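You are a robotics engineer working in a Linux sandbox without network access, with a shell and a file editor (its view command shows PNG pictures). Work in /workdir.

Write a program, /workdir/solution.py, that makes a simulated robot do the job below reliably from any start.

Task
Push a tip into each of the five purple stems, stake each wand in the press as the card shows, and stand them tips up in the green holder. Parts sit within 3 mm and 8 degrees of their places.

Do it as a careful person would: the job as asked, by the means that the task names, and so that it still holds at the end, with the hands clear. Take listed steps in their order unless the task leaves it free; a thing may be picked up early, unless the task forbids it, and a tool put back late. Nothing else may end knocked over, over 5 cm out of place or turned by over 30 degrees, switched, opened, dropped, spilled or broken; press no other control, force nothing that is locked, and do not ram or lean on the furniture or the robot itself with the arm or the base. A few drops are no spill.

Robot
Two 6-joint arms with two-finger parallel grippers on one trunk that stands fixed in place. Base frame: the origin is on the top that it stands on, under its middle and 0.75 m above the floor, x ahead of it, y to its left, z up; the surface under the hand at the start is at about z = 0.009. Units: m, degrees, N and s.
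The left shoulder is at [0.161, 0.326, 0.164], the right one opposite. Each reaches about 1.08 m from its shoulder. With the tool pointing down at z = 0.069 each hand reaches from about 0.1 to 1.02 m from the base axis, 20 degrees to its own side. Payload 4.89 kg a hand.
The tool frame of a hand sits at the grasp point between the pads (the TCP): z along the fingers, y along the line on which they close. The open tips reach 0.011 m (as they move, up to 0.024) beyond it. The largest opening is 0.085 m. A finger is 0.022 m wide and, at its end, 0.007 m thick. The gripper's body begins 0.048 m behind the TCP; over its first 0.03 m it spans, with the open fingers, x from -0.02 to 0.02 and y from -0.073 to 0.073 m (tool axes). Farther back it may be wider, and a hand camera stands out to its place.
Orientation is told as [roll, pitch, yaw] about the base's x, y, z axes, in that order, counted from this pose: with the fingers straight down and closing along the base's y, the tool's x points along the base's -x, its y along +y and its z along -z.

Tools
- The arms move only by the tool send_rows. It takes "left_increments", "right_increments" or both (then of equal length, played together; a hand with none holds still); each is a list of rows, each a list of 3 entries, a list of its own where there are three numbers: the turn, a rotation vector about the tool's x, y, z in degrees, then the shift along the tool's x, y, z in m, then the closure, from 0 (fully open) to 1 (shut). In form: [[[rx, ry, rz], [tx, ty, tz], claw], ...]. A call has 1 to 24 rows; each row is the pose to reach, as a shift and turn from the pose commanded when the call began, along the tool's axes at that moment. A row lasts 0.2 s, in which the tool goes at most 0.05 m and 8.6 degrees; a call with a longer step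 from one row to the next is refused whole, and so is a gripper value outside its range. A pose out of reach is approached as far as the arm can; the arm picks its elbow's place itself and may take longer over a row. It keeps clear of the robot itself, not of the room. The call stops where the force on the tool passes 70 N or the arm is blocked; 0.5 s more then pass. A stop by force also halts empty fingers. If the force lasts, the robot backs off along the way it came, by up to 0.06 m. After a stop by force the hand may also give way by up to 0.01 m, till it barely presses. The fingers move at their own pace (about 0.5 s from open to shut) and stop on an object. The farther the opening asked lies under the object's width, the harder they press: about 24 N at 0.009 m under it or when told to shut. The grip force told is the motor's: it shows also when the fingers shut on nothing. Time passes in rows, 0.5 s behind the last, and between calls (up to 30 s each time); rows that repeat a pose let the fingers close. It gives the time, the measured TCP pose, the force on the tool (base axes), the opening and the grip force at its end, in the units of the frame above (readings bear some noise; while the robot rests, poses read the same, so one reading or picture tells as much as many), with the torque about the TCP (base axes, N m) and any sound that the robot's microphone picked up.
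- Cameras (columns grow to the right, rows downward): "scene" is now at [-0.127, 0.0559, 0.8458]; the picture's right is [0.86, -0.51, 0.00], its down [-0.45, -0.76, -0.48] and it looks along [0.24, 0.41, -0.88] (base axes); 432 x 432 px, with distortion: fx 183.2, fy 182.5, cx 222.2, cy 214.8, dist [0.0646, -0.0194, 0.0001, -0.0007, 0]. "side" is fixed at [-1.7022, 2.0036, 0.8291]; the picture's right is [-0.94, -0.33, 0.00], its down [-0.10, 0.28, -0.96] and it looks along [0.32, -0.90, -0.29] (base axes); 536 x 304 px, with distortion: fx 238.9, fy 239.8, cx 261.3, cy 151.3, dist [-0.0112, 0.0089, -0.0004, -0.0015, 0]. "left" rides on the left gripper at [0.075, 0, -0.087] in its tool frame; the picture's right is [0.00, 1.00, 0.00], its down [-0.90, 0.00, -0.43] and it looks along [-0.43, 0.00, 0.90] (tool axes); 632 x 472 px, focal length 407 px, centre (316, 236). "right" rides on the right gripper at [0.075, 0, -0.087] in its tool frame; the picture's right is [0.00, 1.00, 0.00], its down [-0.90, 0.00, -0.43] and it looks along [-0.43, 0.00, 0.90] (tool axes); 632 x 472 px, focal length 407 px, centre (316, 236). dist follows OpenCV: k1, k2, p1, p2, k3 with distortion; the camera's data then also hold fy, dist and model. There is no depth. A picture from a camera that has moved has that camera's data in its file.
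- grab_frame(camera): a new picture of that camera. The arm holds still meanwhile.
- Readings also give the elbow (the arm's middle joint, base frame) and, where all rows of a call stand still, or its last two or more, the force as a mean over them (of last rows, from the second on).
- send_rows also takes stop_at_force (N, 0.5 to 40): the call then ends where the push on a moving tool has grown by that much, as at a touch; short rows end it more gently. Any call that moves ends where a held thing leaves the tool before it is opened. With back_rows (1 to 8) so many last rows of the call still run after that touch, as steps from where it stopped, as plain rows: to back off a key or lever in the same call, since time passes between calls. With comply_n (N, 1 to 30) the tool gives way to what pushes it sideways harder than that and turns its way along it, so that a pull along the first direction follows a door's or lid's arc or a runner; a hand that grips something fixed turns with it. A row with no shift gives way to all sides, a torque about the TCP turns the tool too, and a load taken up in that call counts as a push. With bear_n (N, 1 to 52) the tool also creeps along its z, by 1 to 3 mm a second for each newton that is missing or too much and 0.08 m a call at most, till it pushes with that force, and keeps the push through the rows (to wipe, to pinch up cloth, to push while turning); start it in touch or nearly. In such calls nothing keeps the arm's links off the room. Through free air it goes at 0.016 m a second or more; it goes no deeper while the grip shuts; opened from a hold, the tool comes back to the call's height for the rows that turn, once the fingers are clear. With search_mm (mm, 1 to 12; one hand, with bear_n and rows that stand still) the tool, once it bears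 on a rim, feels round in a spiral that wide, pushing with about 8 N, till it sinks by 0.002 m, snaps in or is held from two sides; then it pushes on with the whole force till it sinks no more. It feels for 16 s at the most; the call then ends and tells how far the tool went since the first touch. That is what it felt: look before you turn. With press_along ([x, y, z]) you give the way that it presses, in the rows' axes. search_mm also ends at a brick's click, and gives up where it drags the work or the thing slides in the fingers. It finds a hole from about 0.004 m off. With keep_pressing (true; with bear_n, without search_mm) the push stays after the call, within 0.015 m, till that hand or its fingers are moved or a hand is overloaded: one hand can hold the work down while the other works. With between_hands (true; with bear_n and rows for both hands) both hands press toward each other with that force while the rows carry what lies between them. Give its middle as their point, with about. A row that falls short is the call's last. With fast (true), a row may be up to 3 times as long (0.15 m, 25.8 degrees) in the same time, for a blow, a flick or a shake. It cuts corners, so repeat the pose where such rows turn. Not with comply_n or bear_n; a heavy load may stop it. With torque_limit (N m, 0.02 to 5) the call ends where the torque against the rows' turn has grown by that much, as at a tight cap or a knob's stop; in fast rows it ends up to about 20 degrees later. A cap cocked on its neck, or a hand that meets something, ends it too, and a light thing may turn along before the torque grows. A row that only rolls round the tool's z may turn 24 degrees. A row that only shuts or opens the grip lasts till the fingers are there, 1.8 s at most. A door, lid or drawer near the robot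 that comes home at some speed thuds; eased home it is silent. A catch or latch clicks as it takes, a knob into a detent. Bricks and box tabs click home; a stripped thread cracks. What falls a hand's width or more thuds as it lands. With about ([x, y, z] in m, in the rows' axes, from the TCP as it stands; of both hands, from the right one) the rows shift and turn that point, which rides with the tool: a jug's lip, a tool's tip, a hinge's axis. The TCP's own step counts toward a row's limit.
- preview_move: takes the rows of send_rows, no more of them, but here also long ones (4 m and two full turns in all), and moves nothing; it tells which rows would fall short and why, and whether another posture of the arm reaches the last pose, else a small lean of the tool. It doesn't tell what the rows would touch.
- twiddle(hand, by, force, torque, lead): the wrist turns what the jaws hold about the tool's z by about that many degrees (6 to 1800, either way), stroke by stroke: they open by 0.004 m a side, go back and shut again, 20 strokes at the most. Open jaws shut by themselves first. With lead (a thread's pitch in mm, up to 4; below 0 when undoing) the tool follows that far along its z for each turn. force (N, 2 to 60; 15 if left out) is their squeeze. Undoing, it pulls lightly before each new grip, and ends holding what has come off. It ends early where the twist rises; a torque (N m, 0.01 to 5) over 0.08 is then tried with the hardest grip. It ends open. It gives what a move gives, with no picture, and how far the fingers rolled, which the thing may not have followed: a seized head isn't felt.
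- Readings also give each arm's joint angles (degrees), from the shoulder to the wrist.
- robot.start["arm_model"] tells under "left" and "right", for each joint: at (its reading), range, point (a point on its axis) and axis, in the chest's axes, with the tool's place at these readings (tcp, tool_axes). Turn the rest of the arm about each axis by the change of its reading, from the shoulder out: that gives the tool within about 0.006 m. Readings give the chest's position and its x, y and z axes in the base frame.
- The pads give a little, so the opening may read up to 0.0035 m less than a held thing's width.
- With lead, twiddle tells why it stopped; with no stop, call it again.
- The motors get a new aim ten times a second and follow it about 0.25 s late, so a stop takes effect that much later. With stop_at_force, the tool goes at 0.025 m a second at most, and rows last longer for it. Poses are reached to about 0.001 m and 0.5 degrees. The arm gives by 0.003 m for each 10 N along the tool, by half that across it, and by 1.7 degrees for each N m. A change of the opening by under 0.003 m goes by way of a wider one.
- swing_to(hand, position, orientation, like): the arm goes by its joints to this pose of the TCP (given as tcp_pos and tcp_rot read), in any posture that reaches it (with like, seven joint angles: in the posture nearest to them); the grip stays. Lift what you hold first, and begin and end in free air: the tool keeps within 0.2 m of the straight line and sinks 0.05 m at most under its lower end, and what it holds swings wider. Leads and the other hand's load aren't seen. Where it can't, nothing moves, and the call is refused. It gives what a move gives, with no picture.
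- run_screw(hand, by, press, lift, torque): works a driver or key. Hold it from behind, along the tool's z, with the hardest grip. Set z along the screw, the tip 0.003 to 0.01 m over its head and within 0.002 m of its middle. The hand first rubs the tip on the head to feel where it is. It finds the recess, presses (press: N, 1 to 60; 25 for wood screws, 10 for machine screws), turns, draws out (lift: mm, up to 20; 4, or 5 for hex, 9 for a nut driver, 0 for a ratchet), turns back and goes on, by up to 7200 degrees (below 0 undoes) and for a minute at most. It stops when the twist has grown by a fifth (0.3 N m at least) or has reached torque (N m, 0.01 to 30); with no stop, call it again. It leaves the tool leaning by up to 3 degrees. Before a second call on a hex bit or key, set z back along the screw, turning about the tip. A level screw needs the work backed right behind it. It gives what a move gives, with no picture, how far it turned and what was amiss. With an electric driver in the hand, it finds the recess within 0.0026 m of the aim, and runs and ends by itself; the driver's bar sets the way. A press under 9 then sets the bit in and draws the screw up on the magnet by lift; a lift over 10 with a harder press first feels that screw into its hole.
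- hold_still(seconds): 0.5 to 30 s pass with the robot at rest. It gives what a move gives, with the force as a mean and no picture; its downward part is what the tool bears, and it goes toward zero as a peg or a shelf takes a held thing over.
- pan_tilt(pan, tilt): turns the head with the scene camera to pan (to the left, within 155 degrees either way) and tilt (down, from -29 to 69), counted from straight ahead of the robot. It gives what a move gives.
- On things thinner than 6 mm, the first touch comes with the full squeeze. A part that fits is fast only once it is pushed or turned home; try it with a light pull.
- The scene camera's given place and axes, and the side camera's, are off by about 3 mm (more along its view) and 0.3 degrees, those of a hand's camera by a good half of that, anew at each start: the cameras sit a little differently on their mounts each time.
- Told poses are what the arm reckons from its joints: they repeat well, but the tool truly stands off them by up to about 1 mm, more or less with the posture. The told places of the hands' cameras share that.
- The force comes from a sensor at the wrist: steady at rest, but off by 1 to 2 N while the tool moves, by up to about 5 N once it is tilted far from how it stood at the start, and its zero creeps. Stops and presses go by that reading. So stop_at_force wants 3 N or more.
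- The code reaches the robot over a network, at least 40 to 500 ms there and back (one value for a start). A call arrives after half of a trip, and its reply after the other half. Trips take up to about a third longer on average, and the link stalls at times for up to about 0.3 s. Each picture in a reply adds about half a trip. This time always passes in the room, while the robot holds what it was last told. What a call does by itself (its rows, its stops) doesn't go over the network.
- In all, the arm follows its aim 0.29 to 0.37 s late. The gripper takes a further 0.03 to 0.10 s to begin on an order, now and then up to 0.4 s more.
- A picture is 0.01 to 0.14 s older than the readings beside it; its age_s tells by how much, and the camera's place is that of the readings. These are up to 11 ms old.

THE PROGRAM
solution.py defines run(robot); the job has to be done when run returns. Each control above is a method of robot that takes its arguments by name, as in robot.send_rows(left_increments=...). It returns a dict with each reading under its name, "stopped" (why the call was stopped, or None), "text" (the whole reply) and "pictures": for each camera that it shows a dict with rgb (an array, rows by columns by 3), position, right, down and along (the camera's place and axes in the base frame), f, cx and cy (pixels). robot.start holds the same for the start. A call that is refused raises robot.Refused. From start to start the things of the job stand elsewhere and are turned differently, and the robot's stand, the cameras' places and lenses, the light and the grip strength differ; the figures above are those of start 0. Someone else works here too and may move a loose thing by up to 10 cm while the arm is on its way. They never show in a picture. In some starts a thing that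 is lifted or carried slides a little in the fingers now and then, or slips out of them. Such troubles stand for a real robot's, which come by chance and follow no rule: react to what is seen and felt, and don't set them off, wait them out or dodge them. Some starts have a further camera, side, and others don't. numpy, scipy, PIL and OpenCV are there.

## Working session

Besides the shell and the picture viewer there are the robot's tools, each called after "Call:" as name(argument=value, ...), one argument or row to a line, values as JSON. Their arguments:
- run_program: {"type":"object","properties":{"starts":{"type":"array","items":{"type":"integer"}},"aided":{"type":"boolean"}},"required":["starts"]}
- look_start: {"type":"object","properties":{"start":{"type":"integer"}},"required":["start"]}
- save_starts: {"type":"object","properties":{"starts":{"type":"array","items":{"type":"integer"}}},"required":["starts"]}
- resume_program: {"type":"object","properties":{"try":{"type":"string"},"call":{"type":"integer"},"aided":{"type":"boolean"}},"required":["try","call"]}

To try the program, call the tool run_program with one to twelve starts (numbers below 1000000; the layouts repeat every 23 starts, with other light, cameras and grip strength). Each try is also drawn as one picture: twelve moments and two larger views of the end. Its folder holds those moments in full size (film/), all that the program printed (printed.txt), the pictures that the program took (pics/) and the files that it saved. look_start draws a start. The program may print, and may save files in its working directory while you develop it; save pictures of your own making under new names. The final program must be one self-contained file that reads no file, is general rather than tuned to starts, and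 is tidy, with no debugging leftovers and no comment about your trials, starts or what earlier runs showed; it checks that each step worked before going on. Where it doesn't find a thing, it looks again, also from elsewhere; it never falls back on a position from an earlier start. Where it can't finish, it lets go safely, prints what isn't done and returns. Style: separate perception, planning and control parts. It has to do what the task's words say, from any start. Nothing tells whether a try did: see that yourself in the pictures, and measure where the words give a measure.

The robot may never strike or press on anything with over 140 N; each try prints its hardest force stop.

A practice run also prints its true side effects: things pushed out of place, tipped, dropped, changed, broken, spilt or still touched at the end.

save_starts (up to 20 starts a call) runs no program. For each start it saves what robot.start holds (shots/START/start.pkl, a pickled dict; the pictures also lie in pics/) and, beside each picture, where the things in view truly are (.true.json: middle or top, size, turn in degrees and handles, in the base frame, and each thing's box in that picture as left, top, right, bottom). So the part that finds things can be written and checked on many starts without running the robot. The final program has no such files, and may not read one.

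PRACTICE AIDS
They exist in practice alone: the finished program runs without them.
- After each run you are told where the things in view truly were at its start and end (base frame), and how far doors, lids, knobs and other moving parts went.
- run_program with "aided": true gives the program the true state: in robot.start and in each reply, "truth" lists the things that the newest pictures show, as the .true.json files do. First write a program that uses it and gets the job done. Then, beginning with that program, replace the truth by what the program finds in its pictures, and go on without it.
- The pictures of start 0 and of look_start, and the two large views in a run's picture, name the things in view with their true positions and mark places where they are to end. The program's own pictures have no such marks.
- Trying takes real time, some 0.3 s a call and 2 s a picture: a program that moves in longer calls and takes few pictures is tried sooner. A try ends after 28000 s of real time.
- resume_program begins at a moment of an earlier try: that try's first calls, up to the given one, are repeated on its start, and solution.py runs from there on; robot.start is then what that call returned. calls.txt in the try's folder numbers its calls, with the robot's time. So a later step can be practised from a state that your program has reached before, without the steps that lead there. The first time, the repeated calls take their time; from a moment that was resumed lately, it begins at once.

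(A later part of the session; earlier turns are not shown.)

```bash
cd /workdir && cat src/31_grips.py src/40_hand.py
```

```text
@dataclass(frozen=True)
class Grip:
    """How the fingers hold a rod: their slant, and how far along and beyond its axis the middle of their ends is."""
    slant: float
    along: float
    beyond: float
    width: float
    opening: float
    cost: float
    rolls: tuple = (0, -12, 12)

    def pose(self, rod, closing):
        point = rod.at(self.along) + np.sign(self.slant) * self.beyond * np.cross(rod.axis, closing)
        return finger_end_pose(point, grip_axes(rod.axis, closing, self.slant), self.width)

    def poses(self, rod, rolls=None):
        """The grip from all round an upright rod, or from above a lying one."""
        angles = range(0, 360, 15) if rod.lean < 30 else [side + roll for side in (0, 180) for roll in rolls or self.rolls]
        poses = [self.pose(rod, turn(rod.axis, angle) @ across(rod.axis)[0]) for angle in angles]
        return [pose for pose in poses if pose.R[2, 2] < 0.01]

    @property
    def bare(self):
        """How much of the rod's foot the fingers leave free."""
        return self.along - PAD_HALF * abs(heading(self.slant)[1])


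def shaft_grips(rod):
    """Grips on the shaft with which a stem or a wand can be stood in a hole."""
    slants, best = ((0, 15, 30, 45, 60), 0) if rod.lean < 30 else ((15, 25, 35, 45, 55, 65, 75), rod.lean / 2)
    return [Grip(side * slant, 0.036, min(0.004 * heading(slant)[1], 0.0065 - PAD_HALF * heading(slant)[0])
                 if rod.lean > 60 else 0.002 * heading(slant)[1], 2 * SHAFT_R, opening,
                 abs(slant - best) / 50 + 0.2 * (side > 0 and slant > 20) + cost)
            for slant in slants for side in ((1, -1) if slant else (1,)) for opening, cost in ((0.021, 0), (0.013, 0.6))]


def cap_grips(slants):
    """Grips on the cap that keep the fingers off the trigger while the wand lies in the press."""
    grips = []
    for slant in slants:
        cos, sin = heading(slant)[:2]
        start, corner = (0.0138, 0.0182) if slant >= 60 else (0.0145, 0.007 / cos)
        ahead = corner - PAD_HALF
        grips.append(Grip(slant, start + ahead * sin, ahead * cos, 2 * CAP_R, 0.028, abs(slant - 60) / 60))
    return grips


def loose_grips(rod):
    """Any grip with which a stem or a wand can be taken out of a tight spot."""
    return [Grip(side * slant, along, (depth - PAD_HALF * abs(heading(slant)[0])) * (rod.lean > 30), width, width + 0.007,
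                 abs(slant - 90) / 50 + cost, (0, -12, 12, -24, 24, -36, 36))
            for slant in (90, 75, 105, 60, 120, 45, 130, 140, 150, 180, 30, 15, 1) for side in (1, -1)
            for along, depth, width, cost in ((CAP_LEN / 2, 0.006, 2 * CAP_R, 0), (CAP_LEN / 2, 0.0025, 2 * CAP_R, 0.5),
                                              (0.036, 0.005, 2 * SHAFT_R, 0.2), (0.048, 0.002, 2 * SHAFT_R, 0.6))]


def tip_grips(rod):
    """Grips on a tip's head that leave its shank free."""
    if rod.lean < 30:
        return [Grip(slant, 0.015, 0.002 * abs(heading(slant)[1]), 2 * HEAD_R, 0.018, abs(slant) / 40 + 0.2 * (slant < 0))
                for slant in (0, 15, -15, 30, -30, 45)]
    return [Grip(side * slant, 0.014 + 0.008 * heading(slant)[0], 0.0015 - PAD_HALF * heading(slant)[0], 2 * HEAD_R, 0.016,
                 (85 - slant) / 30 + 0.2 * (side < 0)) for slant in (85, 75, 65, 55, 45) for side in (1, -1)]


@dataclass(frozen=True, eq=False)
class Transfer:
    """How a part is moved: the grip, the tool's poses at both ends, and where the part is let go."""
    grip: Grip
    pick: Pose
    place: Pose
    target: Rod
    cost: float


def plan_transfer(arm, obstacles, start, rod, grips, targets):
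    """The easiest transfer of the rod to one of the targets, or None. targets(grip) gives pairs of rod and cost."""
    best = Transfer(None, None, None, None, np.inf)
    for grip in sorted(grips, key=lambda grip: grip.cost):
        if grip.cost + 0.3 >= best.cost:
            break
        planner = Planner(arm, obstacles, grip.opening)
        picks = [(cost + grip.cost + 0.5 * planner.travel(start, pose), pose)
                 for pose in grip.poses(rod) for cost in [planner.cost(pose, HOVER)] if cost < best.cost]
        least = min((cost for cost, _ in picks), default=np.inf)
        for target, extra in targets(grip) if least < best.cost else ():
            for place in grip.poses(target, grip.rolls[:3]) if least + extra < best.cost else ():
                cost = extra + planner.cost(place, HOVER)
                for pick_cost, pick in picks if least + cost < best.cost else ():
                    total = cost + pick_cost + planner.travel(pick, place)
                    if total < best.cost:
                        best = Transfer(grip, pick, place, target, total)
    return best if best.grip else None


@dataclass(eq=False)
class Part:
    rod: Rod
    length: float
    staked: bool = False
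    lost: bool = False
    setbacks: int = 0


def reclaim(parts, rods):
    """Puts the lost ones of the parts at the nearest of the rods. Gives the rods that are left over."""
    lost = [part for part in parts if part.lost]
    distances = np.reshape([norm(rod.foot - part.rod.foot) for part in lost for rod in rods], (len(lost), len(rods)))
    rows, columns = linear_sum_assignment(distances)
    for row, column in zip(rows, columns):
        lost[row].rod, lost[row].lost = rods[column], False
    return [rod for column, rod in enumerate(rods) if column not in columns]


class World:
    """What is known of the station and the parts."""

    def __init__(self, arm, station, body):
        self.arm, self.body = arm, body
        self.station, self.card = station, station * Pose(np.r_[CARD_FOOT, 0] - 0.04 * X, np.eye(3))
        self.stems, self.tips = [], []

    def all_known(self):
        return len(self.stems) == WANDS and not any(part.lost for part in self.stems + self.tips)

    def rack(self, colour):
        return self.station * Pose(RACK_Y[colour] * Y, np.eye(3))

    def holes(self, colour):
        """Where parts stand in the rack."""
        floor = RACK_TOP - SHANK_LEN if colour == "black" else HOLE_FLOOR
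        return [Rod(self.rack(colour).apply((x, 0, floor)), Z) for x in HOLE_X]

    def groove(self):
        """Where a wand lies in the press."""
        return Rod(np.array([STOP_X - WAND_LEN, GROOVE_Y, GROOVE_Z]), X).moved(self.station)

    def stands_in(self, part, colour):
        return not part.lost and part.rod.lean < 6 and any(
            norm(part.rod.foot - hole.foot) < 0.003 for hole in self.holes(colour))

    def in_press(self, part):
        groove = self.groove()
        return norm(part.rod.foot - groove.foot) < 0.012 and angle_between(part.rod.axis, groove.axis) < 12

    def capsules(self, *without):
        return [capsule for part in self.stems + self.tips if part not in without and not part.lost
                for capsule in part_capsules(part.rod, part.length)]

    def obstacles(self, *without):
        return Obstacles(self.station, self.card, self.body + self.capsules(*without))

    def free_holes(self, colour, without=None):
        others = Capsules(self.body + self.capsules(without))
        return [hole for hole in self.holes(colour) if others.distance(hole.at([0.012, 0.025])).min() > CAP_R + 0.002]

    def plan(self, start, part, grips, targets):
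        return plan_transfer(self.arm, self.obstacles(part), start, part.rod, grips, targets)

    def plan_standing(self, start, part, holes):
        """A transfer that stands the stem or wand in one of the holes, rather an early one."""
        def targets(grip):
            short = max(RACK_TOP - HOLE_FLOOR + 0.0015 - grip.bare, 0.0015)
            return [(Rod(hole.at(short), Z), 0.25 * k) for k, hole in enumerate(holes)]

        grips = cap_grips((60, 55, 50, 45, 40)) if self.in_press(part) else shaft_grips(part.rod)
        return self.plan(start, part, grips, targets)

    def plan_laying(self, start, part):
        """A transfer that lays the wand in the groove, a little short of the stop and above the trigger."""
        groove = self.groove()
        target = Rod(groove.at(-0.003) + 0.0015 * Z, groove.axis)
        return self.plan(start, part, cap_grips((60, 65)), lambda grip: [(target, 0)])

    def plan_tipping(self, start, tip, stem):
        target = Rod(stem.rod.at(STEM_LEN - SHANK_LEN), Z)
        return self.plan(start, tip, tip_grips(tip.rod), lambda grip: [(target, 0)])

    def clear_spots(self, part):
        """Places on the bench where the part can lie with room round it, the roomiest first."""
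        obstacles, spots = self.obstacles(part), []
        places = self.station.apply(lattice(np.arange(-0.16, 0.23, 0.03), np.arange(-0.24, BENCH_EDGE - 0.03, 0.02), [0.024]))
        places = places[(obstacles.distance(places) > 0.022) & (norm((places - self.arm.base)[:, :2]) > 0.18)]
        for place, angle in itertools.product(places, range(0, 360, 30)):
            rod = Rod(place * (1, 1, 0) + (CAP_R + 0.001) * Z - 0.015 * heading(angle), heading(angle))
            if obstacles.distance(rod.at(np.linspace(0, part.length, 5)) + 0.014 * Z).min() > 0.022:
                room = obstacles.distance(rod.at([-0.03, 0.03, 0.09]) + 0.07 * Z).min()
                spots.append((room - 0.05 * norm(place - self.rack("yellow").p), rod))
        return [rod for _, rod in sorted(spots, key=lambda spot: -spot[0])]

    def plan_freeing(self, start, part, holes):
        """A transfer that lays the part where it can be taken up for one of the holes."""
        obstacles, spots = self.obstacles(part), self.clear_spots(part)

        @functools.lru_cache(None)
        def onward(spot):
            grips = [grip for grip in shaft_grips(spot) if grip.cost < 0.25]
            transfer = plan_transfer(self.arm, obstacles, start, spot, grips, lambda grip: [(hole, 0) for hole in holes])
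            return transfer.cost if transfer else np.inf

        def targets(grip):
            planner = Planner(self.arm, obstacles, grip.opening)
            reached = (spot for spot in spots if any(planner.cost(pose, HOVER) < 1 for pose in grip.poses(spot, [0])))
            return itertools.islice(((spot, onward(spot)) for spot in itertools.islice(reached, 60) if onward(spot) < 2), 3)

        return self.plan(start, part, loose_grips(part.rod), targets)

    def reserved_grip(self, start, part, loose):
        """Of the grips that would get the stem if the other loose ones were gone, the best: the grip and its pose."""
        obstacles = self.obstacles(*loose)
        for grips in (shaft_grips(part.rod), loose_grips(part.rod)):
            transfer = plan_transfer(self.arm, obstacles, start, part.rod, grips, lambda grip: [(part.rod, 0)])
            if transfer:
                return transfer
        return None

    def harmless_holes(self, part, reserved):
        """The free yellow holes in which the stem would be least in the way of the reserved grips."""
        def harm(hole):
            obstacles = Obstacles(self.station, self.card, part_capsules(hole, STEM_LEN))
            return sum(Planner(self.arm, obstacles, transfer.grip.opening).cost(transfer.pick, HOVER) == np.inf
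                       for other, transfer in reserved.items() if transfer and other is not part)

        harms = {hole: harm(hole) for hole in self.free_holes("yellow", part)}
        return [hole for hole in harms if harms[hole] == min(harms.values())]

    def plan_racking(self, start, loose):
        """Which of the loose stems to move next, and how. Those in tight spots go first, while there is most room."""
        reserved = {part: self.reserved_grip(start, part, loose) for part in loose}
        order = sorted(filter(reserved.get, loose), key=lambda part: -reserved[part].cost - part.rod.lean / 45)
        for part in order:
            holes = self.harmless_holes(part, reserved)
            transfer = self.plan_standing(start, part, holes)
            if transfer is None and reserved[part].grip not in shaft_grips(part.rod):
                transfer = self.plan_freeing(start, part, holes)
            if transfer and (transfer.target.lean > 45 or transfer.cost < reserved[part].cost + 1.2):
                return part, transfer
        for plan, part in itertools.product((self.plan_standing, self.plan_freeing), order):
            transfer = plan(start, part, self.free_holes("yellow", part))
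            if transfer:
                return part, transfer
        return loose[0], None


# ======================================================================
# Control
# ======================================================================

class Setback(Exception):
    """A step didn't work; the job looks again and goes on from what it sees."""


def spaced(path, step, twist, eased=False):
    """Poses along the path that lie no more than the step and the twist apart."""
    costs = [max(norm(b.p - a.p) / step, norm((a.inverse() * b).rotvec()) / twist, 1e-9) for a, b in zip(path, path[1:])]
    marks = np.r_[0, np.cumsum(costs)]
    strides = np.ones(int(np.ceil(marks[-1])))
    if eased and marks[-1] > 0.2:
        strides = np.r_[0.4, strides[1:], 0.5, 0.2]
    places = np.interp(np.cumsum(strides) / strides.sum() * marks[-1], marks, range(len(path)))
    return [between(path[k], path[k + 1], place - k) for place in places for k in [min(int(place), len(path) - 2)]]


class Hand:
    """One arm's hand: sends it along poses and keeps its last readings."""

    def __init__(self, robot, side):
        self.robot, self.side, self.reply = robot, side, robot.start
        self.aim = self.pose
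        self.closure = float(np.clip(1 - self.gap / FULL_GAP, 0, 1))
        self.heard = ""

    def reading(self, name):
        return np.array(self.reply[f"{self.side}_{name}"], float)

    @property
    def pose(self):
        axes = Rotation.from_euler("xyz", self.reading("tcp_rot"), degrees=True).as_matrix() @ TOOL_DOWN
        return Pose(self.reading("tcp_pos"), axes)

    @property
    def gap(self):
        return float(np.clip(self.reading("finger_gap"), 0, FULL_GAP))

    @property
    def force(self):
        return self.reading("force")

    def send(self, poses, **options):
        """One row for each pose. Tells why the hand stopped early: "touch", "loss" or "block"; else None."""
        for first in range(0, len(poses), 24):
            start, batch = self.aim, poses[first:first + 24]
            steps = [start.inverse() * pose for pose in batch]
            rows = [[step.rotvec().tolist(), step.p.tolist(), self.closure] for step in steps]
            self.reply = self.robot.send_rows(**{self.side + "_increments": rows}, **options)
            self.heard += " ".join(line for line in self.reply["text"].splitlines() if line.startswith("heard"))
            self.aim, stopped = batch[-1], self.reply["stopped"]
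            if stopped and "as was asked" in stopped:
                line = [pose for a, b in zip([start] + batch, batch) for pose in straight_line(a, b, 0.0001)]
                self.aim = line[np.argmin(norm(np.array([pose.p for pose in line]) - self.pose.p))]
                return "touch"
            if stopped or "out of reach" in self.reply["text"] or norm(self.pose.p - self.aim.p) > 0.008:
                log("STOP", stopped, self.force, self.pose.p - self.aim.p, [k for k in self.reply["text"].splitlines() if "reach" in k])  # dev
                self.aim = self.pose
                return "loss" if "left the tool" in (stopped or "") else "block"
        return None

    def falls_short(self, poses):
        """Whether the robot would keep the hand from one of these poses because of its own body."""
        steps = [self.aim.inverse() * pose for pose in poses]
        rows = [[step.rotvec().tolist(), step.p.tolist(), self.closure] for step in steps]
        return "meet the robot" in self.robot.preview_move(**{self.side + "_increments": rows})["text"]

    def follow(self, legs):
        """Through free air along the legs, easing into and out of each, and to rest."""
        return self.send([pose for leg in legs for pose in spaced(leg, 0.035, 8.0, eased=True)] + [legs[-1][-1]] * 2)

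    def move(self, pose, step=0.012, rest=0, **options):
        """Straight to the pose, by no more than the step in a row, with some rows of rest at the end."""
        return self.send(spaced([self.aim, pose], step, 4.0) + [pose] * rest, **options)

    def shift(self, shift, **options):
        return self.move(self.aim.shifted(shift), **options)

    def grip(self, *gaps):
        """Sets the opening to each of the gaps in turn."""
        rows = [[[0, 0, 0], [0, 0, 0], 1 - gap / FULL_GAP] for gap in gaps]
        self.reply, self.closure = self.robot.send_rows(**{self.side + "_increments": rows}), rows[-1][-1]

    def grasp(self, width):
        """Meets a part of this width slowly, so that it doesn't jump, and then squeezes it."""
        self.grip(width + 0.0031, width - 0.0012, 0, 0)
```

```bash
cd /workdir && cat src/41_mover.py src/42_skills.py src/50_job.py
```

```text
class Mover:
    """Moves the hand, with what it holds, among the things of the world, and takes its pictures."""

    def __init__(self, hand, world):
        self.hand, self.world = hand, world
        self.mount = CAMERA_MOUNT
        self.part = self.hold = None

    def planner(self, gap=None):
        load = part_capsules(self.hold, self.part.length) if self.part else ()
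        return Planner(self.world.arm, self.world.obstacles(self.part), self.hand.gap if gap is None else gap, load)

    def check(self, stop):
        """Passes a touch on, and raises a setback if the part has left the fingers or the arm was blocked."""
        if self.part and (stop == "loss" or self.hand.gap < 0.0015):
            self.forget()
            raise Setback("the part slipped out of the fingers")
        if stop == "block":
            raise Setback("the arm was blocked")
        return stop == "touch"

    def forget(self):
        self.part.rod, self.part.lost = self.hold.moved(self.hand.pose), True
        self.part = self.hold = None

    def reach(self, goal):
        """Goes to the pose if there is a free way to it."""
        legs = self.planner().way(self.hand.aim, goal)
        if legs:
            self.check(self.hand.follow(legs))
        return bool(legs)

    def go(self, goal):
        if not self.reach(goal):
            raise Setback("there is no free way")

    def move(self, pose, **options):
        return self.check(self.hand.move(pose, **options))

    def rise(self, height, **options):
        return self.move(raised(self.hand.aim, height), **options)

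    def open_wide(self):
        """Rises till there is room to open the fingers fully, and opens them."""
        planner = self.planner(FULL_GAP)
        poses = [raised(self.hand.aim, rise) for rise in np.arange(0, 0.16, 0.02)]
        self.go(next((pose for pose in poses if planner.clearance(pose) > 0.01 and pose.p[2] > 0.11), poses[-1]))
        self.hand.grip(FULL_GAP)

    def foot(self):
        """Where the lower end of the held part is."""
        return self.hand.pose.apply(self.hold.foot)

    def line_up(self, pose, tolerance):
        """Comes down to the pose, always in the same way, till the joints' friction is made up for."""
        goal = pose.apply(self.hold.foot)
        for _ in range(4):
            start = pose.shifted((0.001, 0.001, 0.004))
            rows = spaced([self.hand.aim, start], 0.012, 4.0) + [start] + spaced([start, pose], 0.002, 4.0) + [pose]
            self.check(self.hand.send(rows))
            miss = goal - self.foot()
            log("   line", (miss * 1000).round(2))  # dev
            if norm(miss[:2]) < tolerance:
                break
            pose = pose.shifted(0.85 * miss)

    def look(self):
        picture = self.hand.robot.grab_frame(camera=self.hand.side)["pictures"][self.hand.side]
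        view = View(picture, self.hand.pose, self.hand.gap)
        view.camera = view.tool * self.mount
        record(self, picture, view)  # dev
        return view

    def look_at(self, target, bearing, tilt, distance):
        """A list with one view of a point of the station, or an empty one where the arm finds no pose for it."""
        station = self.world.station
        poses = self.planner().lookouts(station.apply(target), bearing + station.rotvec()[2], tilt, distance)
        return [self.look()] if any(self.reach(pose) for pose in itertools.islice(poses, 5)) else []


class Surveyor:
    """Takes the views from which the station, the camera's mount and the parts are found."""

    # Each look is a point of the station, and the camera's bearing, tilt and distance from it.
    ROUND = [((0.08, 0.30, 0.02), 180, 25, 0.30), ((0.06, 0.29, 0.02), 135, 42, 0.21), ((0.03, 0.30, 0.02), 90, 25, 0.28),
             ((0.03, 0.30, 0.02), 0, 25, 0.27), ((0.05, 0.31, 0.02), -90, 25, 0.27)]
    GREEN = ((0.06, -0.285, 0.02), 90, 25, 0.22)

    def __init__(self, mover):
        self.mover, self.world = mover, mover.world

    def survey(self):
        mover, world = self.mover, self.world
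        mover.hand.grip(FULL_GAP)
        green = mover.look_at(*self.GREEN)
        views = [view for look in self.ROUND for view in mover.look_at(*look)]
        world.station = sight_station(green + views) or world.station
        rack = self._calibrate(views, green, world.rack("yellow"), 2.0)
        holder, support = fit_fixture(green, "green", world.rack("green"), (0.006, 0.001, 0.0002, 0.3),
                                      (20, 10, 4, 2)) if green else (None, 0)
        if support < 0.5:
            raise Setback("the green holder isn't to be seen")
        left = unit((rack.p - holder.p) * (1, 1, 0))
        self._calibrate(views, green, Pose(rack.p * (1, 1, 0), np.c_[np.cross(left, Z), left, Z]), 0.02)
        world.card = find_card(views, world.station) or world.card
        world.tips = [Part(hole, TIP_LEN) for hole in world.holes("black")]
        self.update(views)

    def _calibrate(self, views, others, rack, turn_spread):
        mount, rack, support = calibrate(views, rack, turn_spread) if len(views) > 2 else (None, None, 0)
        if support < 0.6:
            raise Setback("the yellow rack isn't to be seen")
        log("calibrated", rack.p.round(4), round(support, 2), ((CAMERA_MOUNT.inverse() * mount).p * 1000).round(2))  # dev
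        self.mover.mount, self.world.station = mount, rack * Pose(-RACK_Y["yellow"] * Y, np.eye(3))
        for view in views + others:
            view.camera = view.tool * mount
        return rack

    def update(self, views):
        """Matches the stems and tips in these views with the known ones."""
        self._update_stems(views)
        self._update_tips(views)

    def _update_stems(self, views):
        world = self.world
        found = find_stems(views, world.card, any(part.length == WAND_LEN for part in world.stems))
        shadows = [Shadow(view, world.card) for view in views]
        for part in world.stems:
            same = [rod for rod in found if norm(rod.at(CAP_LEN / 2) - part.rod.at(CAP_LEN / 2)) < CAP_R]
            if same and not part.lost:
                part.rod = same[0]
                found.remove(same[0])
            elif sum(shadow.vote(part.rod) for shadow in shadows) < -1.2:
                part.lost = True
        world.stems += [Part(rod, STEM_LEN) for rod in reclaim(world.stems, found)[:WANDS - len(world.stems)]]

    def _update_tips(self, views):
        world = self.world

        def support(hole, unseen):
            return fit_tip(views, hole, (0.0003,) * 3 + (0.5,) * 3, RACK_TOP + 0.001)[1].support(unseen=unseen)

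        for tip in world.tips:
            tip.lost |= world.stands_in(tip, "black") and support(tip.rod, 1) < 0.15
        if any(tip.lost for tip in world.tips):
            reclaim(world.tips, [hole for hole in world.free_holes("black") if support(hole, 0) > 0.6])
        if any(tip.lost for tip in world.tips):
            fixtures = Obstacles(world.station, world.card, world.body)
            reclaim(world.tips, [rod for rod in find_tips(views, world.body + world.capsules())
                                 if fixtures.distance(rod.at([0.018, TIP_LEN])).min() > 0.0005])

    def search(self):
        """Looks over the bench, beginning where a lost part was last, till all parts are known."""
        world = self.world
        spots = list(lattice((-0.10, 0.04, 0.18), (0.37, 0.23, 0.07, -0.09, -0.25, -0.39), [0.01]))
        last = [world.station.local(part.rod.foot) * (1, 1, 0) + 0.01 * Z for part in world.stems + world.tips if part.lost]
        first = last[0] if last else world.station.local(world.rack("yellow").p)
        for spot in last + sorted(spots, key=lambda spot: norm(spot - first)):
            views = []
            for bearing, tilt in ((0, 15), (70, 30), (-70, 30)):
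                if world.all_known():
                    return
                if self.mover.hand.gap < 0.08:
                    self.mover.open_wide()
                views += self.mover.look_at(spot, bearing, tilt, 0.24)
                if len(views) > 1:
                    self.update(views)


class Handler:
    """Takes parts up and puts them in their places. Each step checks its outcome and raises a setback if it failed."""

    def __init__(self, mover):
        self.mover, self.hand, self.world = mover, mover.hand, mover.world

    def see(self, part, rod):
        """Looks whether the stem is at this rod and notes where exactly. Gives the view."""
        view = self.mover.look()
        found = refit_stem(view, rod, part.length == WAND_LEN)
        part.rod, part.lost = found or rod, found is None
        if part.lost:
            raise Setback("a stem isn't where it should be")
        return view

    def pick(self, part, transfer):
        mover, hand, grip, planned = self.mover, self.hand, transfer.grip, part.rod
        log("pick", planned.foot.round(3), planned.axis.round(2), grip, "->", transfer.target.foot.round(3), round(transfer.cost, 2))  # dev
        if abs(hand.gap - grip.opening) > 0.001:
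            hand.grip(grip.opening)
        mover.go(raised(transfer.pick, HOVER))
        if part.length != TIP_LEN:
            self.see(part, planned)
        pose = carried(transfer.pick, planned, part.rod)
        mover.move(raised(pose, 0.03))
        if mover.move(pose, step=0.005, rest=1, stop_at_force=6):
            mover.rise(HOVER)
            part.lost = True
            raise Setback("the fingers met something on their way down")
        hand.grasp(grip.width)
        log("   gap", hand.gap, ((hand.pose.p - pose.p) * 1000).round(2), hand.reading("grasp_force"))  # dev
        if not -0.002 < hand.gap - grip.width < 0.003:
            hand.grip(grip.opening)
            mover.rise(HOVER)
            part.lost = True
            raise Setback("the fingers didn't get the part")
        hold = part.rod.moved(hand.pose.inverse())
        mover.part, mover.hold = part, Rod(hold.foot * (1, 0, 1), unit(hold.axis * (1, 0, 1)))
        mover.check(hand.send([raised(hand.aim, rise) for rise in (0.002, 0.005, 0.009, 0.014, 0.022, 0.03)]))

    def bring(self, transfer, height):
        """Carries the held stem to so far above its target and sees how it sits in the fingers. Gives the view."""
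        mover = self.mover
        mover.go(raised(transfer.place, height))
        view = mover.look()
        hold = fit_held_stem(view, mover.hold)
        if hold is None:
            raise Setback("the stem isn't to be seen between the fingers")
        mover.hold = hold
        return view

    def placing_pose(self, transfer, target):
        """The pose near the planned one that puts the part on the target, as it now sits in the fingers."""
        pose = carried(transfer.place, self.mover.hold.moved(transfer.place), target, transfer.place.R[:, 1])
        if min(self.mover.planner(transfer.grip.opening).rooms(pose)) < -0.0015:
            raise Setback("the part sits too badly in the fingers")
        return pose

    def release(self, opening):
        self.hand.grip(opening)
        self.mover.forget()
        self.mover.check(self.hand.send(
            [raised(self.hand.aim, rise) for rise in (0.004, 0.012, 0.024, 0.036, HOVER, HOVER, HOVER)]))

    def feel_in(self, pose, height, slack, offsets):
        """Lowers the part from this height to the pose, at one offset after another, till it gets within the slack."""
        mover, goal = self.mover, pose.apply(self.mover.hold.foot)
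        for offset in offsets:
            mover.line_up(pose.shifted(height * Z + offset), 0.0006)
            touched = mover.move(self.hand.aim.shifted((goal - mover.foot()) * Z), step=0.001, stop_at_force=4)
            log("   down", touched, ((mover.foot() - goal) * 1000).round(2), self.hand.force)  # dev
            if not touched or mover.foot()[2] < goal[2] + slack:
                return True
        return False

    def stand(self, part, transfer, colour):
        """Stands the stem or wand in a hole of the rack."""
        mover = self.mover
        hole = min(self.world.holes(colour), key=lambda rod: norm(rod.foot - transfer.target.foot))
        self.pick(part, transfer)
        shift = fixture_shift(self.bring(transfer, 0.022), self.world.station, colour)
        target = Rod(transfer.target.foot + shift, Z)
        pose = self.placing_pose(transfer, target)
        rim = RACK_TOP - target.foot[2]
        if not self.feel_in(pose, rim + 0.002, rim - 0.003, probes(0.0012)):
            raise Setback("the cap doesn't go into the hole")
        self.release(transfer.grip.opening)
        self.see(part, hole)
        if not self.world.stands_in(part, colour):
            part.lost = True
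            raise Setback("the cap doesn't sit in the hole")

    def lay_aside(self, part, transfer):
        self.pick(part, transfer)
        self.bring(transfer, 0.025)
        self.mover.move(self.placing_pose(transfer, transfer.target), step=0.003, stop_at_force=4)
        self.release(transfer.grip.opening)
        self.see(part, Rod(transfer.target.foot - 0.001 * Z, transfer.target.axis))

    def push_tip(self, tip, stem, transfer):
        """Pushes the tip fully home in the stem."""
        mover, hand = self.mover, self.hand
        self.pick(tip, transfer)
        mover.go(raised(transfer.place, 0.022))
        self.see(stem, stem.rod)
        home = Rod(stem.rod.at(STEM_LEN - SHANK_LEN), Z)
        pose = self.placing_pose(transfer, home)
        hand.heard = ""
        for offset in probes(0.0009):
            mover.line_up(pose.shifted((SHANK_LEN + 0.002) * Z + offset), 0.0005)
            mover.look()  # dev
            touched = mover.move(hand.aim.shifted((home.at(0.0025) - mover.foot()) * Z), step=0.0007, stop_at_force=4.5)
            log("   push", touched, ((mover.foot() - home.foot) * 1000).round(2), hand.force, hand.heard)  # dev
            if not touched or mover.foot()[2] < home.foot[2] + 0.004:
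                break
        else:
            raise Setback("the tip doesn't go into the stem")
        touched = mover.move(hand.aim.shifted(-0.008 * Z), step=0.0007, stop_at_force=10)
        log("   home", touched, ((mover.foot() - home.foot) * 1000).round(2), hand.force, hand.heard)  # dev
        if "snap" not in hand.heard:
            raise Setback("the tip didn't snap home")
        self.release(transfer.grip.opening)
        self.world.tips.remove(tip)
        stem.length = WAND_LEN

    def lay_in_press(self, wand, transfer):
        """Lays the wand in the left groove and slides it forward till its tip meets the stop."""
        mover, hand, world = self.mover, self.hand, self.world
        self.pick(wand, transfer)
        shift = fixture_shift(self.bring(transfer, HOVER), world.station, "press")
        target = Rod(transfer.target.foot + shift, transfer.target.axis)
        pose = self.placing_pose(transfer, target)
        sideways = [step * np.cross(Z, target.axis) for step in (0, -0.0008, 0.0008, -0.0016, 0.0016)]
        if not self.feel_in(pose, 0.009, 0.0015, sideways):
            raise Setback("the wand doesn't go into the groove")
        ahead = (world.groove().foot + shift - mover.foot()) @ target.axis + 0.0012
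        touched = mover.move(hand.aim.shifted(ahead * target.axis), step=0.0005, rest=1, stop_at_force=6)
        log("   stop", touched, ((mover.foot() - target.at(0.003)) * 1000).round(2), hand.force)  # dev
        self.release(transfer.grip.opening)

    def at_stop(self, wand):
        """Looks whether the wand lies in the groove with its tip at the stop."""
        groove = self.world.groove()
        view = self.see(wand, groove)
        foot = wand.rod.foot - fixture_shift(view, self.world.station, "press")
        log("   at stop", ((foot - groove.foot) * 1000).round(2), round(angle_between(wand.rod.axis, groove.axis), 1))  # dev
        return -0.001 < (foot - groove.foot) @ groove.axis < 0.0025 and angle_between(wand.rod.axis, groove.axis) < 5

    def strike(self, wand):
        """Presses the free half of the trigger, once."""
        mover, hand = self.mover, self.hand
        axes = hand.aim.R
        spot = self.world.station.apply((np.mean(TRIGGER_X), TRIGGER_Y[0] + 0.009, TRIGGER_TOP))
        pose = finger_end_pose(spot - PAD_HALF * axes[:, 0], axes, 0)
        hand.grip(0)
        mover.go(raised(pose, 0.006))
        hand.heard = ""
        touched = mover.move(raised(pose, -0.006), step=0.0007, stop_at_force=6)
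        log("   strike", touched, ((hand.pose.p - pose.p) * 1000).round(2), hand.force, hand.heard)  # dev
        mover.look()  # dev
        wand.staked = "click" in hand.heard
        mover.check(hand.send([raised(pose, rise) for rise in (-0.002, -0.001, 0, 0.002, 0.01, 0.025, HOVER)]))
        if not wand.staked:
            raise Setback("the trigger didn't click")

    def put_down(self):
        """Sets whatever is held down gently, on a clear spot if one can be reached."""
        mover, hand = self.mover, self.hand
        mover.rise(0.03)
        lowest = min(mover.hold.moved(hand.aim).at(np.array([0, mover.part.length])), key=lambda point: point[2])
        for spot in self.world.clear_spots(mover.part)[:200:5]:
            if mover.reach(hand.aim.shifted(spot.at(0.015) + 0.02 * Z - lowest)):
                break
        mover.move(hand.aim.shifted(-0.06 * Z), step=0.002, stop_at_force=4)
        self.release(hand.gap + 0.012)


# ======================================================================
# The job
# ======================================================================

class Job:
    PATIENCE = 3

    def __init__(self, robot):
        self.robot = robot
        self.hand, self.spare = Hand(robot, "left"), Hand(robot, "right")
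        self.world = self.mover = self.surveyor = self.handler = None

    def park_spare_hand(self):
        """Takes the right hand out of the way. Gives capsules round that arm and the trunk."""
        start, spare = self.robot.start, self.spare
        base = np.array(start["arm_model"]["right"]["point"][0]) + start["chest position"]
        up = Pose(np.r_[spare.aim.p[:2], 0.40], spare.aim.R)
        spare.follow([[spare.aim, up], [up, Pose(np.r_[base[:2] + (0.32, -0.10), 0.40], up.R)]])
        head, tcp = np.array(start["pictures"]["scene"]["position"]), spare.pose.p
        return [(np.zeros(3), 0.2 * Z, 0.06), (-0.06 * X, head * (1, 0, 1), 0.07), (base * (1, 1, 0), base, 0.07),
                (base, base + 0.16 * unit(np.cross(Z, tcp - base)), 0.09), (tcp, tcp + 0.25 * Z, 0.1),
                (spare.reading("elbow"), tcp + 0.25 * Z, 0.1)]

    def find_station(self):
        station = sight_station([View(self.robot.grab_frame(camera="scene")["pictures"]["scene"])])
        for pan in (45, 0, 80, -40):
            if station is None:
                self.robot.pan_tilt(pan=pan, tilt=58)
                station = sight_station([View(self.robot.grab_frame(camera=name)["pictures"][name])
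                                         for name in ("scene", "left")])
        if station is None:
            raise Setback("the press and its racks aren't to be seen")
        return station

    def prepare(self):
        start = self.robot.start
        body = self.park_spare_hand()
        self.world = World(ArmModel(start["arm_model"]["left"], np.array(start["chest position"])), self.find_station(), body)
        self.mover = Mover(self.hand, self.world)
        self.surveyor, self.handler = Surveyor(self.mover), Handler(self.mover)
        self.surveyor.survey()
        self.surveyor.search()

    def attempt(self, part, step, *details):
        """Does one step for the part. After a setback it frees the hand and looks where things are now."""
        try:
            step(part, *details)
        except Setback as setback:
            print(f"Setback: {setback}.")
            part.setbacks += 1
            self.recover()

    def recover(self):
        with contextlib.suppress(Setback):
            if self.mover.part:
                self.handler.put_down()
        with contextlib.suppress(Setback):
            self.surveyor.search()

    def waiting(self, condition):
        return [part for part in self.world.stems if not part.lost and part.setbacks < self.PATIENCE and condition(part)]

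    def carry_out(self, part, transfer, colour):
        if transfer is None:
            raise Setback("no grip reaches a stem")
        if transfer.target.lean > 45:
            self.handler.lay_aside(part, transfer)
        else:
            self.handler.stand(part, transfer, colour)

    def stand(self, part, colour, holes):
        start = self.hand.aim
        self.carry_out(part, self.world.plan_standing(start, part, holes) or self.world.plan_freeing(start, part, holes), colour)

    def fit_tip(self, stem):
        tips = [tip for tip in self.world.tips if not tip.lost]
        for tip in sorted(tips, key=lambda tip: norm(tip.rod.foot - stem.rod.foot)):
            transfer = self.world.plan_tipping(self.hand.aim, tip, stem)
            if transfer:
                return self.handler.push_tip(tip, stem, transfer)
        raise Setback("no tip is within reach")

    def advance_wand(self, wand):
        """Takes a wand one step on: into the press and through its stroke, or into the green holder."""
        world, handler = self.world, self.handler
        if wand.staked:
            return self.stand(wand, "green", world.free_holes("green", wand))
        if any(world.in_press(part) for part in world.stems if part is not wand and not part.lost):
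            raise Setback("another wand lies in the press")
        transfer = world.plan_laying(self.hand.aim, wand)
        if transfer is None:
            return self.stand(wand, "yellow", world.free_holes("yellow")[::-1])
        handler.lay_in_press(wand, transfer)
        if not handler.at_stop(wand):
            raise Setback("the wand doesn't lie at the stop")
        handler.strike(wand)

    def work(self):
        world = self.world
        for _ in range(80):
            loose = self.waiting(lambda part: part.length == STEM_LEN and not world.stands_in(part, "yellow"))
            bare = self.waiting(lambda part: part.length == STEM_LEN)
            wands = self.waiting(lambda part: not (part.staked and world.stands_in(part, "green")))
            if loose:
                part, transfer = world.plan_racking(self.hand.aim, loose)
                self.attempt(part, self.carry_out, transfer, "yellow")
            elif bare:
                self.attempt(min(bare, key=lambda part: norm(part.rod.foot - world.arm.base)), self.fit_tip)
            elif wands:
                self.attempt(max(wands, key=lambda part: (part.staked, world.in_press(part),
                                                          norm(part.rod.foot - world.arm.base))), self.advance_wand)
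            else:
                break

    def inspect(self):
        self.mover.open_wide()
        self.surveyor.update([view for bearing in (60, 120)
                              for view in self.mover.look_at((0.06, RACK_Y["green"], 0.04), bearing, 35, 0.26)])

    def report(self):
        stems = self.world.stems if self.world else []
        done = sum(part.staked and self.world.stands_in(part, "green") for part in stems)
        if done == WANDS:
            print("All five wands are staked and stand in the green holder.")
        else:
            tipped, staked = sum(part.length == WAND_LEN for part in stems), sum(part.staked for part in stems)
            print(f"Not done: of five stems, {WANDS - tipped} lack a tip, {WANDS - staked} aren't staked "
                  f"and {WANDS - done} don't stand in the green holder.")


def run(robot):
    job = Job(robot)
    try:
        job.prepare()
        job.work()
        job.inspect()
    except (Setback, robot.Refused) as trouble:
        print(f"Stopping: {trouble}.")
    job.report()
```

```bash
cd /workdir && cat build.py dev.py mkres.py resume.py lib.py ov.py lg.sh ed.py t_plan.py; ls runs
```

```text
import sys,glob
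src=''.join(open(f).read() for f in sorted(glob.glob('/workdir/src/*.py')))
if len(sys.argv)>1:
    src+=''.join('\n'+open(f).read() for f in sys.argv[1:])
else:
    src=''.join(l for l in src.splitlines(True) if not l.rstrip().endswith('# dev'))
    src=src.rstrip()+'\n'
open('/workdir/solution.py','w').write(src);compile(src,'solution.py','exec');print(src.count('\n'),'lines')
import pickle,time,traceback
np.set_printoptions(suppress=True)
_LOG=open('log.txt','w');_TR=open('trace.txt','w');_N=[0];_R=[None]
def log(*a):
    print('%6.1f'%(_R[0].clock if _R[0] else 0),*a,file=_LOG,flush=True)
class _Tap:
    def __init__(s,robot): s.r=robot;s.start=robot.start;s.Refused=robot.Refused;s.truth=None;s.clock=0;s.n=0
    def __getattr__(s,k):
        f=getattr(s.r,k)
        def call(**kw):
            r=f(**kw);s.n+=1;s.clock=r.get('clock',s.clock)
            if k=='grab_frame': s.truth=r.get('truth')
            elif 'left_tcp_pos' in r: print(s.n,s.clock,len(kw.get('left_increments',[])),(np.array(r['left_tcp_pos'])*1000).round(1),r['left_tcp_rot'],r['left_force'],r['left_finger_gap'],r['left_grasp_force'],(r['stopped'] or '')[:70],*[l for l in r['text'].splitlines() if l.startswith('heard')],file=_TR,flush=True)
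            if 'heard' in r['text'] and 'thud' in r['text']: log('THUD')
            return r
        return call
def record(mover,picture,view):
    tap=_R[0];w=mover.world;R=lambda r:None if r is None else (r.foot,r.axis)
    d=dict(picture={k:v for k,v in picture.items() if k!='rgb'},png=cv2.imencode('.png',picture['rgb'])[1],tool=(view.tool.p,view.tool.R),gap=view.gap,mount=(mover.mount.p,mover.mount.R),truth=tap.truth,hold=R(mover.hold),
      length=mover.part and mover.part.length,station=(w.station.p,w.station.R),card=(w.card.p,w.card.R),body=w.body,
      stems=[(R(p.rod),p.length,p.staked,p.lost) for p in w.stems],tips=[(R(p.rod),p.length,False,p.lost) for p in w.tips])
    pickle.dump(d,open('v%03d.pkl'%tap.n,'wb'))
    o=''
    if tap.truth:
        if mover.part:
            tip=mover.part.length==TIP_LEN;c=mover.hold.moved(view.tool).at(0.014 if tip else 0.027)
            ts=[t for t in tap.truth if t['name']==('doe foot tip' if tip else 'purple stem')]
            if ts:
                t=min(ts,key=lambda t:norm(t['centre']-c));e=(t['centre']-c)*1000
                if norm(e)<25: o+=' TRUE held off %s tilt %s/%.0f%s'%(e.round(1),t.get('tilt'),mover.hold.moved(view.tool).lean,' SLIDE' if norm(e)>2 else '')
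        o+=''.join(' %s=%s'%(t['name'][:5],t['now']) for t in tap.truth if t.get('moves')=='slides' and t['now']>0.0005)
    log('  view',tap.n,o)
_run=run
def run(robot):
    import builtins
    _R[0]=_Tap(robot);p=builtins.print
    def pr(*a,**k):
        p(*a,**k)
        if 'file' not in k: log('PRINT',*a)
    globals()['print']=pr
    try: _run(_R[0])
    except Exception: log(traceback.format_exc());raise
# usage: python3 mkres.py runs/X/vNNN.pkl [python code run after load]  -> builds dev solution that starts from that state
import sys,os
open('resume.py','w').write('''
def _prepare(self):
    d=pickle.load(open(%r,'rb'))
    A=ArmModel(pickle.load(open('/workdir/shots/0/start.pkl','rb'))['arm_model']['left'],np.array([0,0,0.164]))
    W=self.world=World(A,Pose(*d['station']),d['body']);W.card=Pose(*d['card'])
    W.stems=[Part(Rod(*p[0]),*p[1:]) for p in d['stems']];W.tips=[Part(Rod(*p[0]),*p[1:]) for p in d['tips']]
    self.mover=Mover(self.hand,W);self.mover.mount=Pose(*d['mount'])
    self.surveyor,self.handler=Surveyor(self.mover),Handler(self.mover)
    %s
Job.prepare=_prepare
'''%(os.path.abspath(sys.argv[1]),sys.argv[2] if len(sys.argv)>2 else ''))
os.system('python3 build.py dev.py resume.py')

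def _prepare(self):
    d=pickle.load(open('/workdir/runs/020_start10/v105.pkl','rb'))
    A=ArmModel(pickle.load(open('/workdir/shots/0/start.pkl','rb'))['arm_model']['left'],np.array([0,0,0.164]))
    W=self.world=World(A,Pose(*d['station']),d['body']);W.card=Pose(*d['card'])
    W.stems=[Part(Rod(*p[0]),*p[1:]) for p in d['stems']];W.tips=[Part(Rod(*p[0]),*p[1:]) for p in d['tips']]
    self.mover=Mover(self.hand,W);self.mover.mount=Pose(*d['mount'])
    self.surveyor,self.handler=Surveyor(self.mover),Handler(self.mover)
    W.tips[1].lost=False;self.surveyor.search();[self.attempt(p,self.fit_tip) for p in sorted(W.stems,key=lambda p:p.rod.foot[0])[:2]];raise Setback('end')
Job.prepare=_prepare
import glob,re,pickle,time
exec(''.join(open(f).read() for f in sorted(glob.glob('/workdir/src/*.py'))))
def log(*a): pass
np.set_printoptions(precision=4,suppress=True,linewidth=170)
def loadviews(f):
    out={}
    for v in pickle.load(open(f,'rb')):
        V=View(v['picture'],Pose(*v['tool']),v['gap']);V.told=V.camera;V.camera=V.tool*CAMERA_MOUNT;V.truth=v.get('truth');out[v['name']]=V
    return out
def calib(V):
    vs=[V[k] for k in 'abcde'];S=sight_station(vs[:2])
    m,rack,sup=calibrate(vs,S*Pose(RACK_Y['yellow']*Y,np.eye(3)),2)
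    V['g'].camera=V['g'].tool*m
    g,_=fit_fixture([V['g']],'green',rack*Pose(-0.57*Y,np.eye(3)),(0.006,0.001,0.0002,0.3),(20,10,4,2))
    y=unit((rack.p-g.p)*(1,1,0));rack=Pose(rack.p*(1,1,0),np.c_[np.cross(y,Z),y,Z])
    m,rack,sup=calibrate(vs,rack,0.02)
    for v in V.values(): v.camera=v.tool*m
    return m,rack
def loadv(f):
    d=pickle.load(open(f,'rb'));d['picture']['rgb']=cv2.imdecode(d['png'],1)
    V=View(d['picture'],Pose(*d['tool']),d['gap']);V.camera=V.tool*Pose(*d['mount']);V.truth=d['truth'];V.d=d
    V.hold=d['hold'] and Rod(*d['hold']);V.station=Pose(*d['station']);V.card=Pose(*d['card']);return V
def loadw(V):
    A=ArmModel(pickle.load(open('/workdir/shots/0/start.pkl','rb'))['arm_model']['left'],np.array([0,0,0.164]))
    W=World(A,V.station,V.d['body']);W.card=V.card
    W.stems=[Part(Rod(*p[0]),*p[1:]) for p in V.d['stems']];W.tips=[Part(Rod(*p[0]),*p[1:]) for p in V.d['tips']];return W
from lib import *
def crop(V,P,size=(120,160),sc=3,rods=(),solids=None,fit=None):
    c=V.project(np.array(P));im=cv2.getRectSubPix(V.rgb[:,:,::-1].copy(),size,tuple(c))
    im=cv2.resize(im,None,fx=sc,fy=sc,interpolation=cv2.INTER_CUBIC)
    to=lambda p:tuple(np.round((p-c+(np.array(size)-1)/2+0.5)*sc-0.5).astype(int).tolist())
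    for r in rods:
        for p in outline(V,solids or STEM_SOLIDS,V.camera.inverse()*rod_frame(r))[1]: cv2.circle(im,to(p),1,(0,255,0),-1)
    if fit:
        for p,t in zip(fit[0][0][2],fit[2]):
            if t>0: cv2.circle(im,to(p),1,(0,0,255),-1)
    return im[::-1,::-1]
sed -e 's/np.float64//g' -e 's/Grip(slant=\([-0-9]*\).*rolls=([^)]*))/s\1/' -e 's/  */ /g' $1/log.txt | grep -v 'view [0-9]* $' | cut -c1-130
def sub(f,*pairs):
    f='/workdir/src/'+f;s=open(f).read()
    for a,b in zip(pairs[::2],pairs[1::2]):
        assert a in s,(f,a[:60]);s=s.replace(a,b)
    open(f,'w').write(s)
def cut(f,a,b,new):
    f='/workdir/src/'+f;s=open(f).read();i=s.index(a);j=s.index(b,i+1) if b else len(s)
    open(f,'w').write(s[:i]+new+s[j:])
from lib import *
import sys
A=ArmModel(pickle.load(open('shots/0/start.pkl','rb'))['arm_model']['left'],np.array([0,0,0.164]))
BODY=pickle.load(open('runs/020_start4/v007.pkl','rb'))['body']
def desc(W,t): return 'NONE' if t is None else 's%d/c%.1f/h%d'%(t.grip.slant,t.cost,round((W.station.local(t.target.foot)[0]+0.024)/0.042))
FAIL=[]
def sim(W,rest=True):
    cur=Pose(np.array([0.35,0.6,0.3]),TOOL_DOWN);W.tips=[Part(h,TIP_LEN) for h in W.holes('black')];out=[]
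    def do(p,t):
        nonlocal cur
        out.append(desc(W,t))
        if t is None: return
        P=Planner(A,W.obstacles(),t.grip.opening)
        if not P.way(cur,raised(t.pick,HOVER)): out.append('NOWAY1');FAIL.append((P,cur,raised(t.pick,HOVER)))
        P=Planner(A,W.obstacles(p),t.grip.width,part_capsules(p.rod.moved(t.pick.inverse()),p.length))
        if not P.way(raised(t.pick,0.03),raised(t.place,0.03)): out.append('NOWAY2');FAIL.append((P,raised(t.pick,0.03),raised(t.place,0.03)))
        cur=raised(t.place,HOVER);p.rod=t.target
    def seat(p,c): p.rod=min(W.holes(c),key=lambda h:norm(h.foot-p.rod.foot))
    t0=time.time()
    for _ in range(9):
        loose=[p for p in W.stems if not W.stands_in(p,'yellow')]
        if not loose: break
        p,t=W.plan_racking(cur,loose)
        if t and t.target.lean>45: out.append('FREE');do(p,t);continue
        do(p,t)
        if t: seat(p,'yellow')
        else: out.append('%s%s'%(W.station.local(p.rod.foot).round(3),p.rod.axis.round(2)));p.rod=W.free_holes('yellow',p)[0]
    out.append('%.0fs'%(time.time()-t0))
    if not rest: return ' '.join(out)
    t0=time.time();out.append('\n  tips');W.stems.sort(key=lambda p:p.rod.foot[0])
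    for p,tip in list(zip(W.stems,W.tips)):
        do(tip,W.plan_tipping(cur,tip,p));W.tips.remove(tip);p.length=WAND_LEN
    out.append('%.0fs\n  wands'%(time.time()-t0));t0=time.time()
    for p in W.stems[::-1]:
        t=W.plan_laying(cur,p)
        if t is None:
            out.append('MOVE');do(p,W.plan_standing(cur,p,W.free_holes('yellow')[::-1]));seat(p,'yellow');t=W.plan_laying(cur,p)
        do(p,t);p.rod=W.groove();do(p,W.plan_standing(cur,p,W.free_holes('green',p)));seat(p,'green');out.append('|')
    return ' '.join(out)+' %.0fs'%(time.time()-t0)
def w2():
    s,c,st=pickle.load(open('w2.pkl','rb'));W=World(A,Pose(*s),BODY);W.card=Pose(*c);W.stems=[Part(Rod(*r),STEM_LEN) for r in st];return W
def scatter(seed,y0=None,lying=0.4):
    g=np.random.default_rng(seed);y=g.choice([0.07,0.07,0.37,0.42,0.47,0.52]);W=World(A,Pose(np.array([0.25,y0 or y,0]),np.eye(3)),BODY)
    W.card=W.station*level_pose((0.25+g.uniform(-0.03,0.03),0.225+g.uniform(-0.015,0.01),0,g.uniform(-5,5)))
    while len(W.stems)<5:
        c=W.station.apply((g.uniform(-0.11,0.22),g.uniform(0.19,0.42),0));a=heading(g.uniform(0,360))
        r=Rod(c-0.027*a+CAP_R*Z,a) if g.random()<lying else Rod(c,Z)
        ob=W.obstacles();ob.boxes=ob.boxes[ob.boxes[:,5]>0];S=capsule_spheres(part_capsules(r,STEM_LEN))
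        if min((ob.distance(S[:,:3]*(1,1,0)+z*Z)-0.009).min() for z in (0.001,0.02,0.04,0.06,0.08))>0.002 and norm((S[:,:3]-A.base)[:,:2]).min()>0.095 and W.station.local(r.at(0.01))[1]<0.415: W.stems.append(Part(r,STEM_LEN))
    return W
if __name__=='__main__':
    for s in range(int(sys.argv[1]),int(sys.argv[2])):
        W=scatter(s);o=sim(W,False)
        if 'NO' in o or 'FREE' in o: print(s,W.station.p[1],o,flush=True)
002_start1
004_start2
005_start2
006_start2
007_start2
008_start2
009_start2
010_start2
011_start2
012_start0
012_start2
012_start4
013_start0
014_start0
015_start0
016_start0
017_start0
018_start0
019_start1
019_start10
019_start4
020_start1
020_start10
020_start4
021_start1
022_start1
023_start1
024_start1
025_start1
026_start10
027_start10
```

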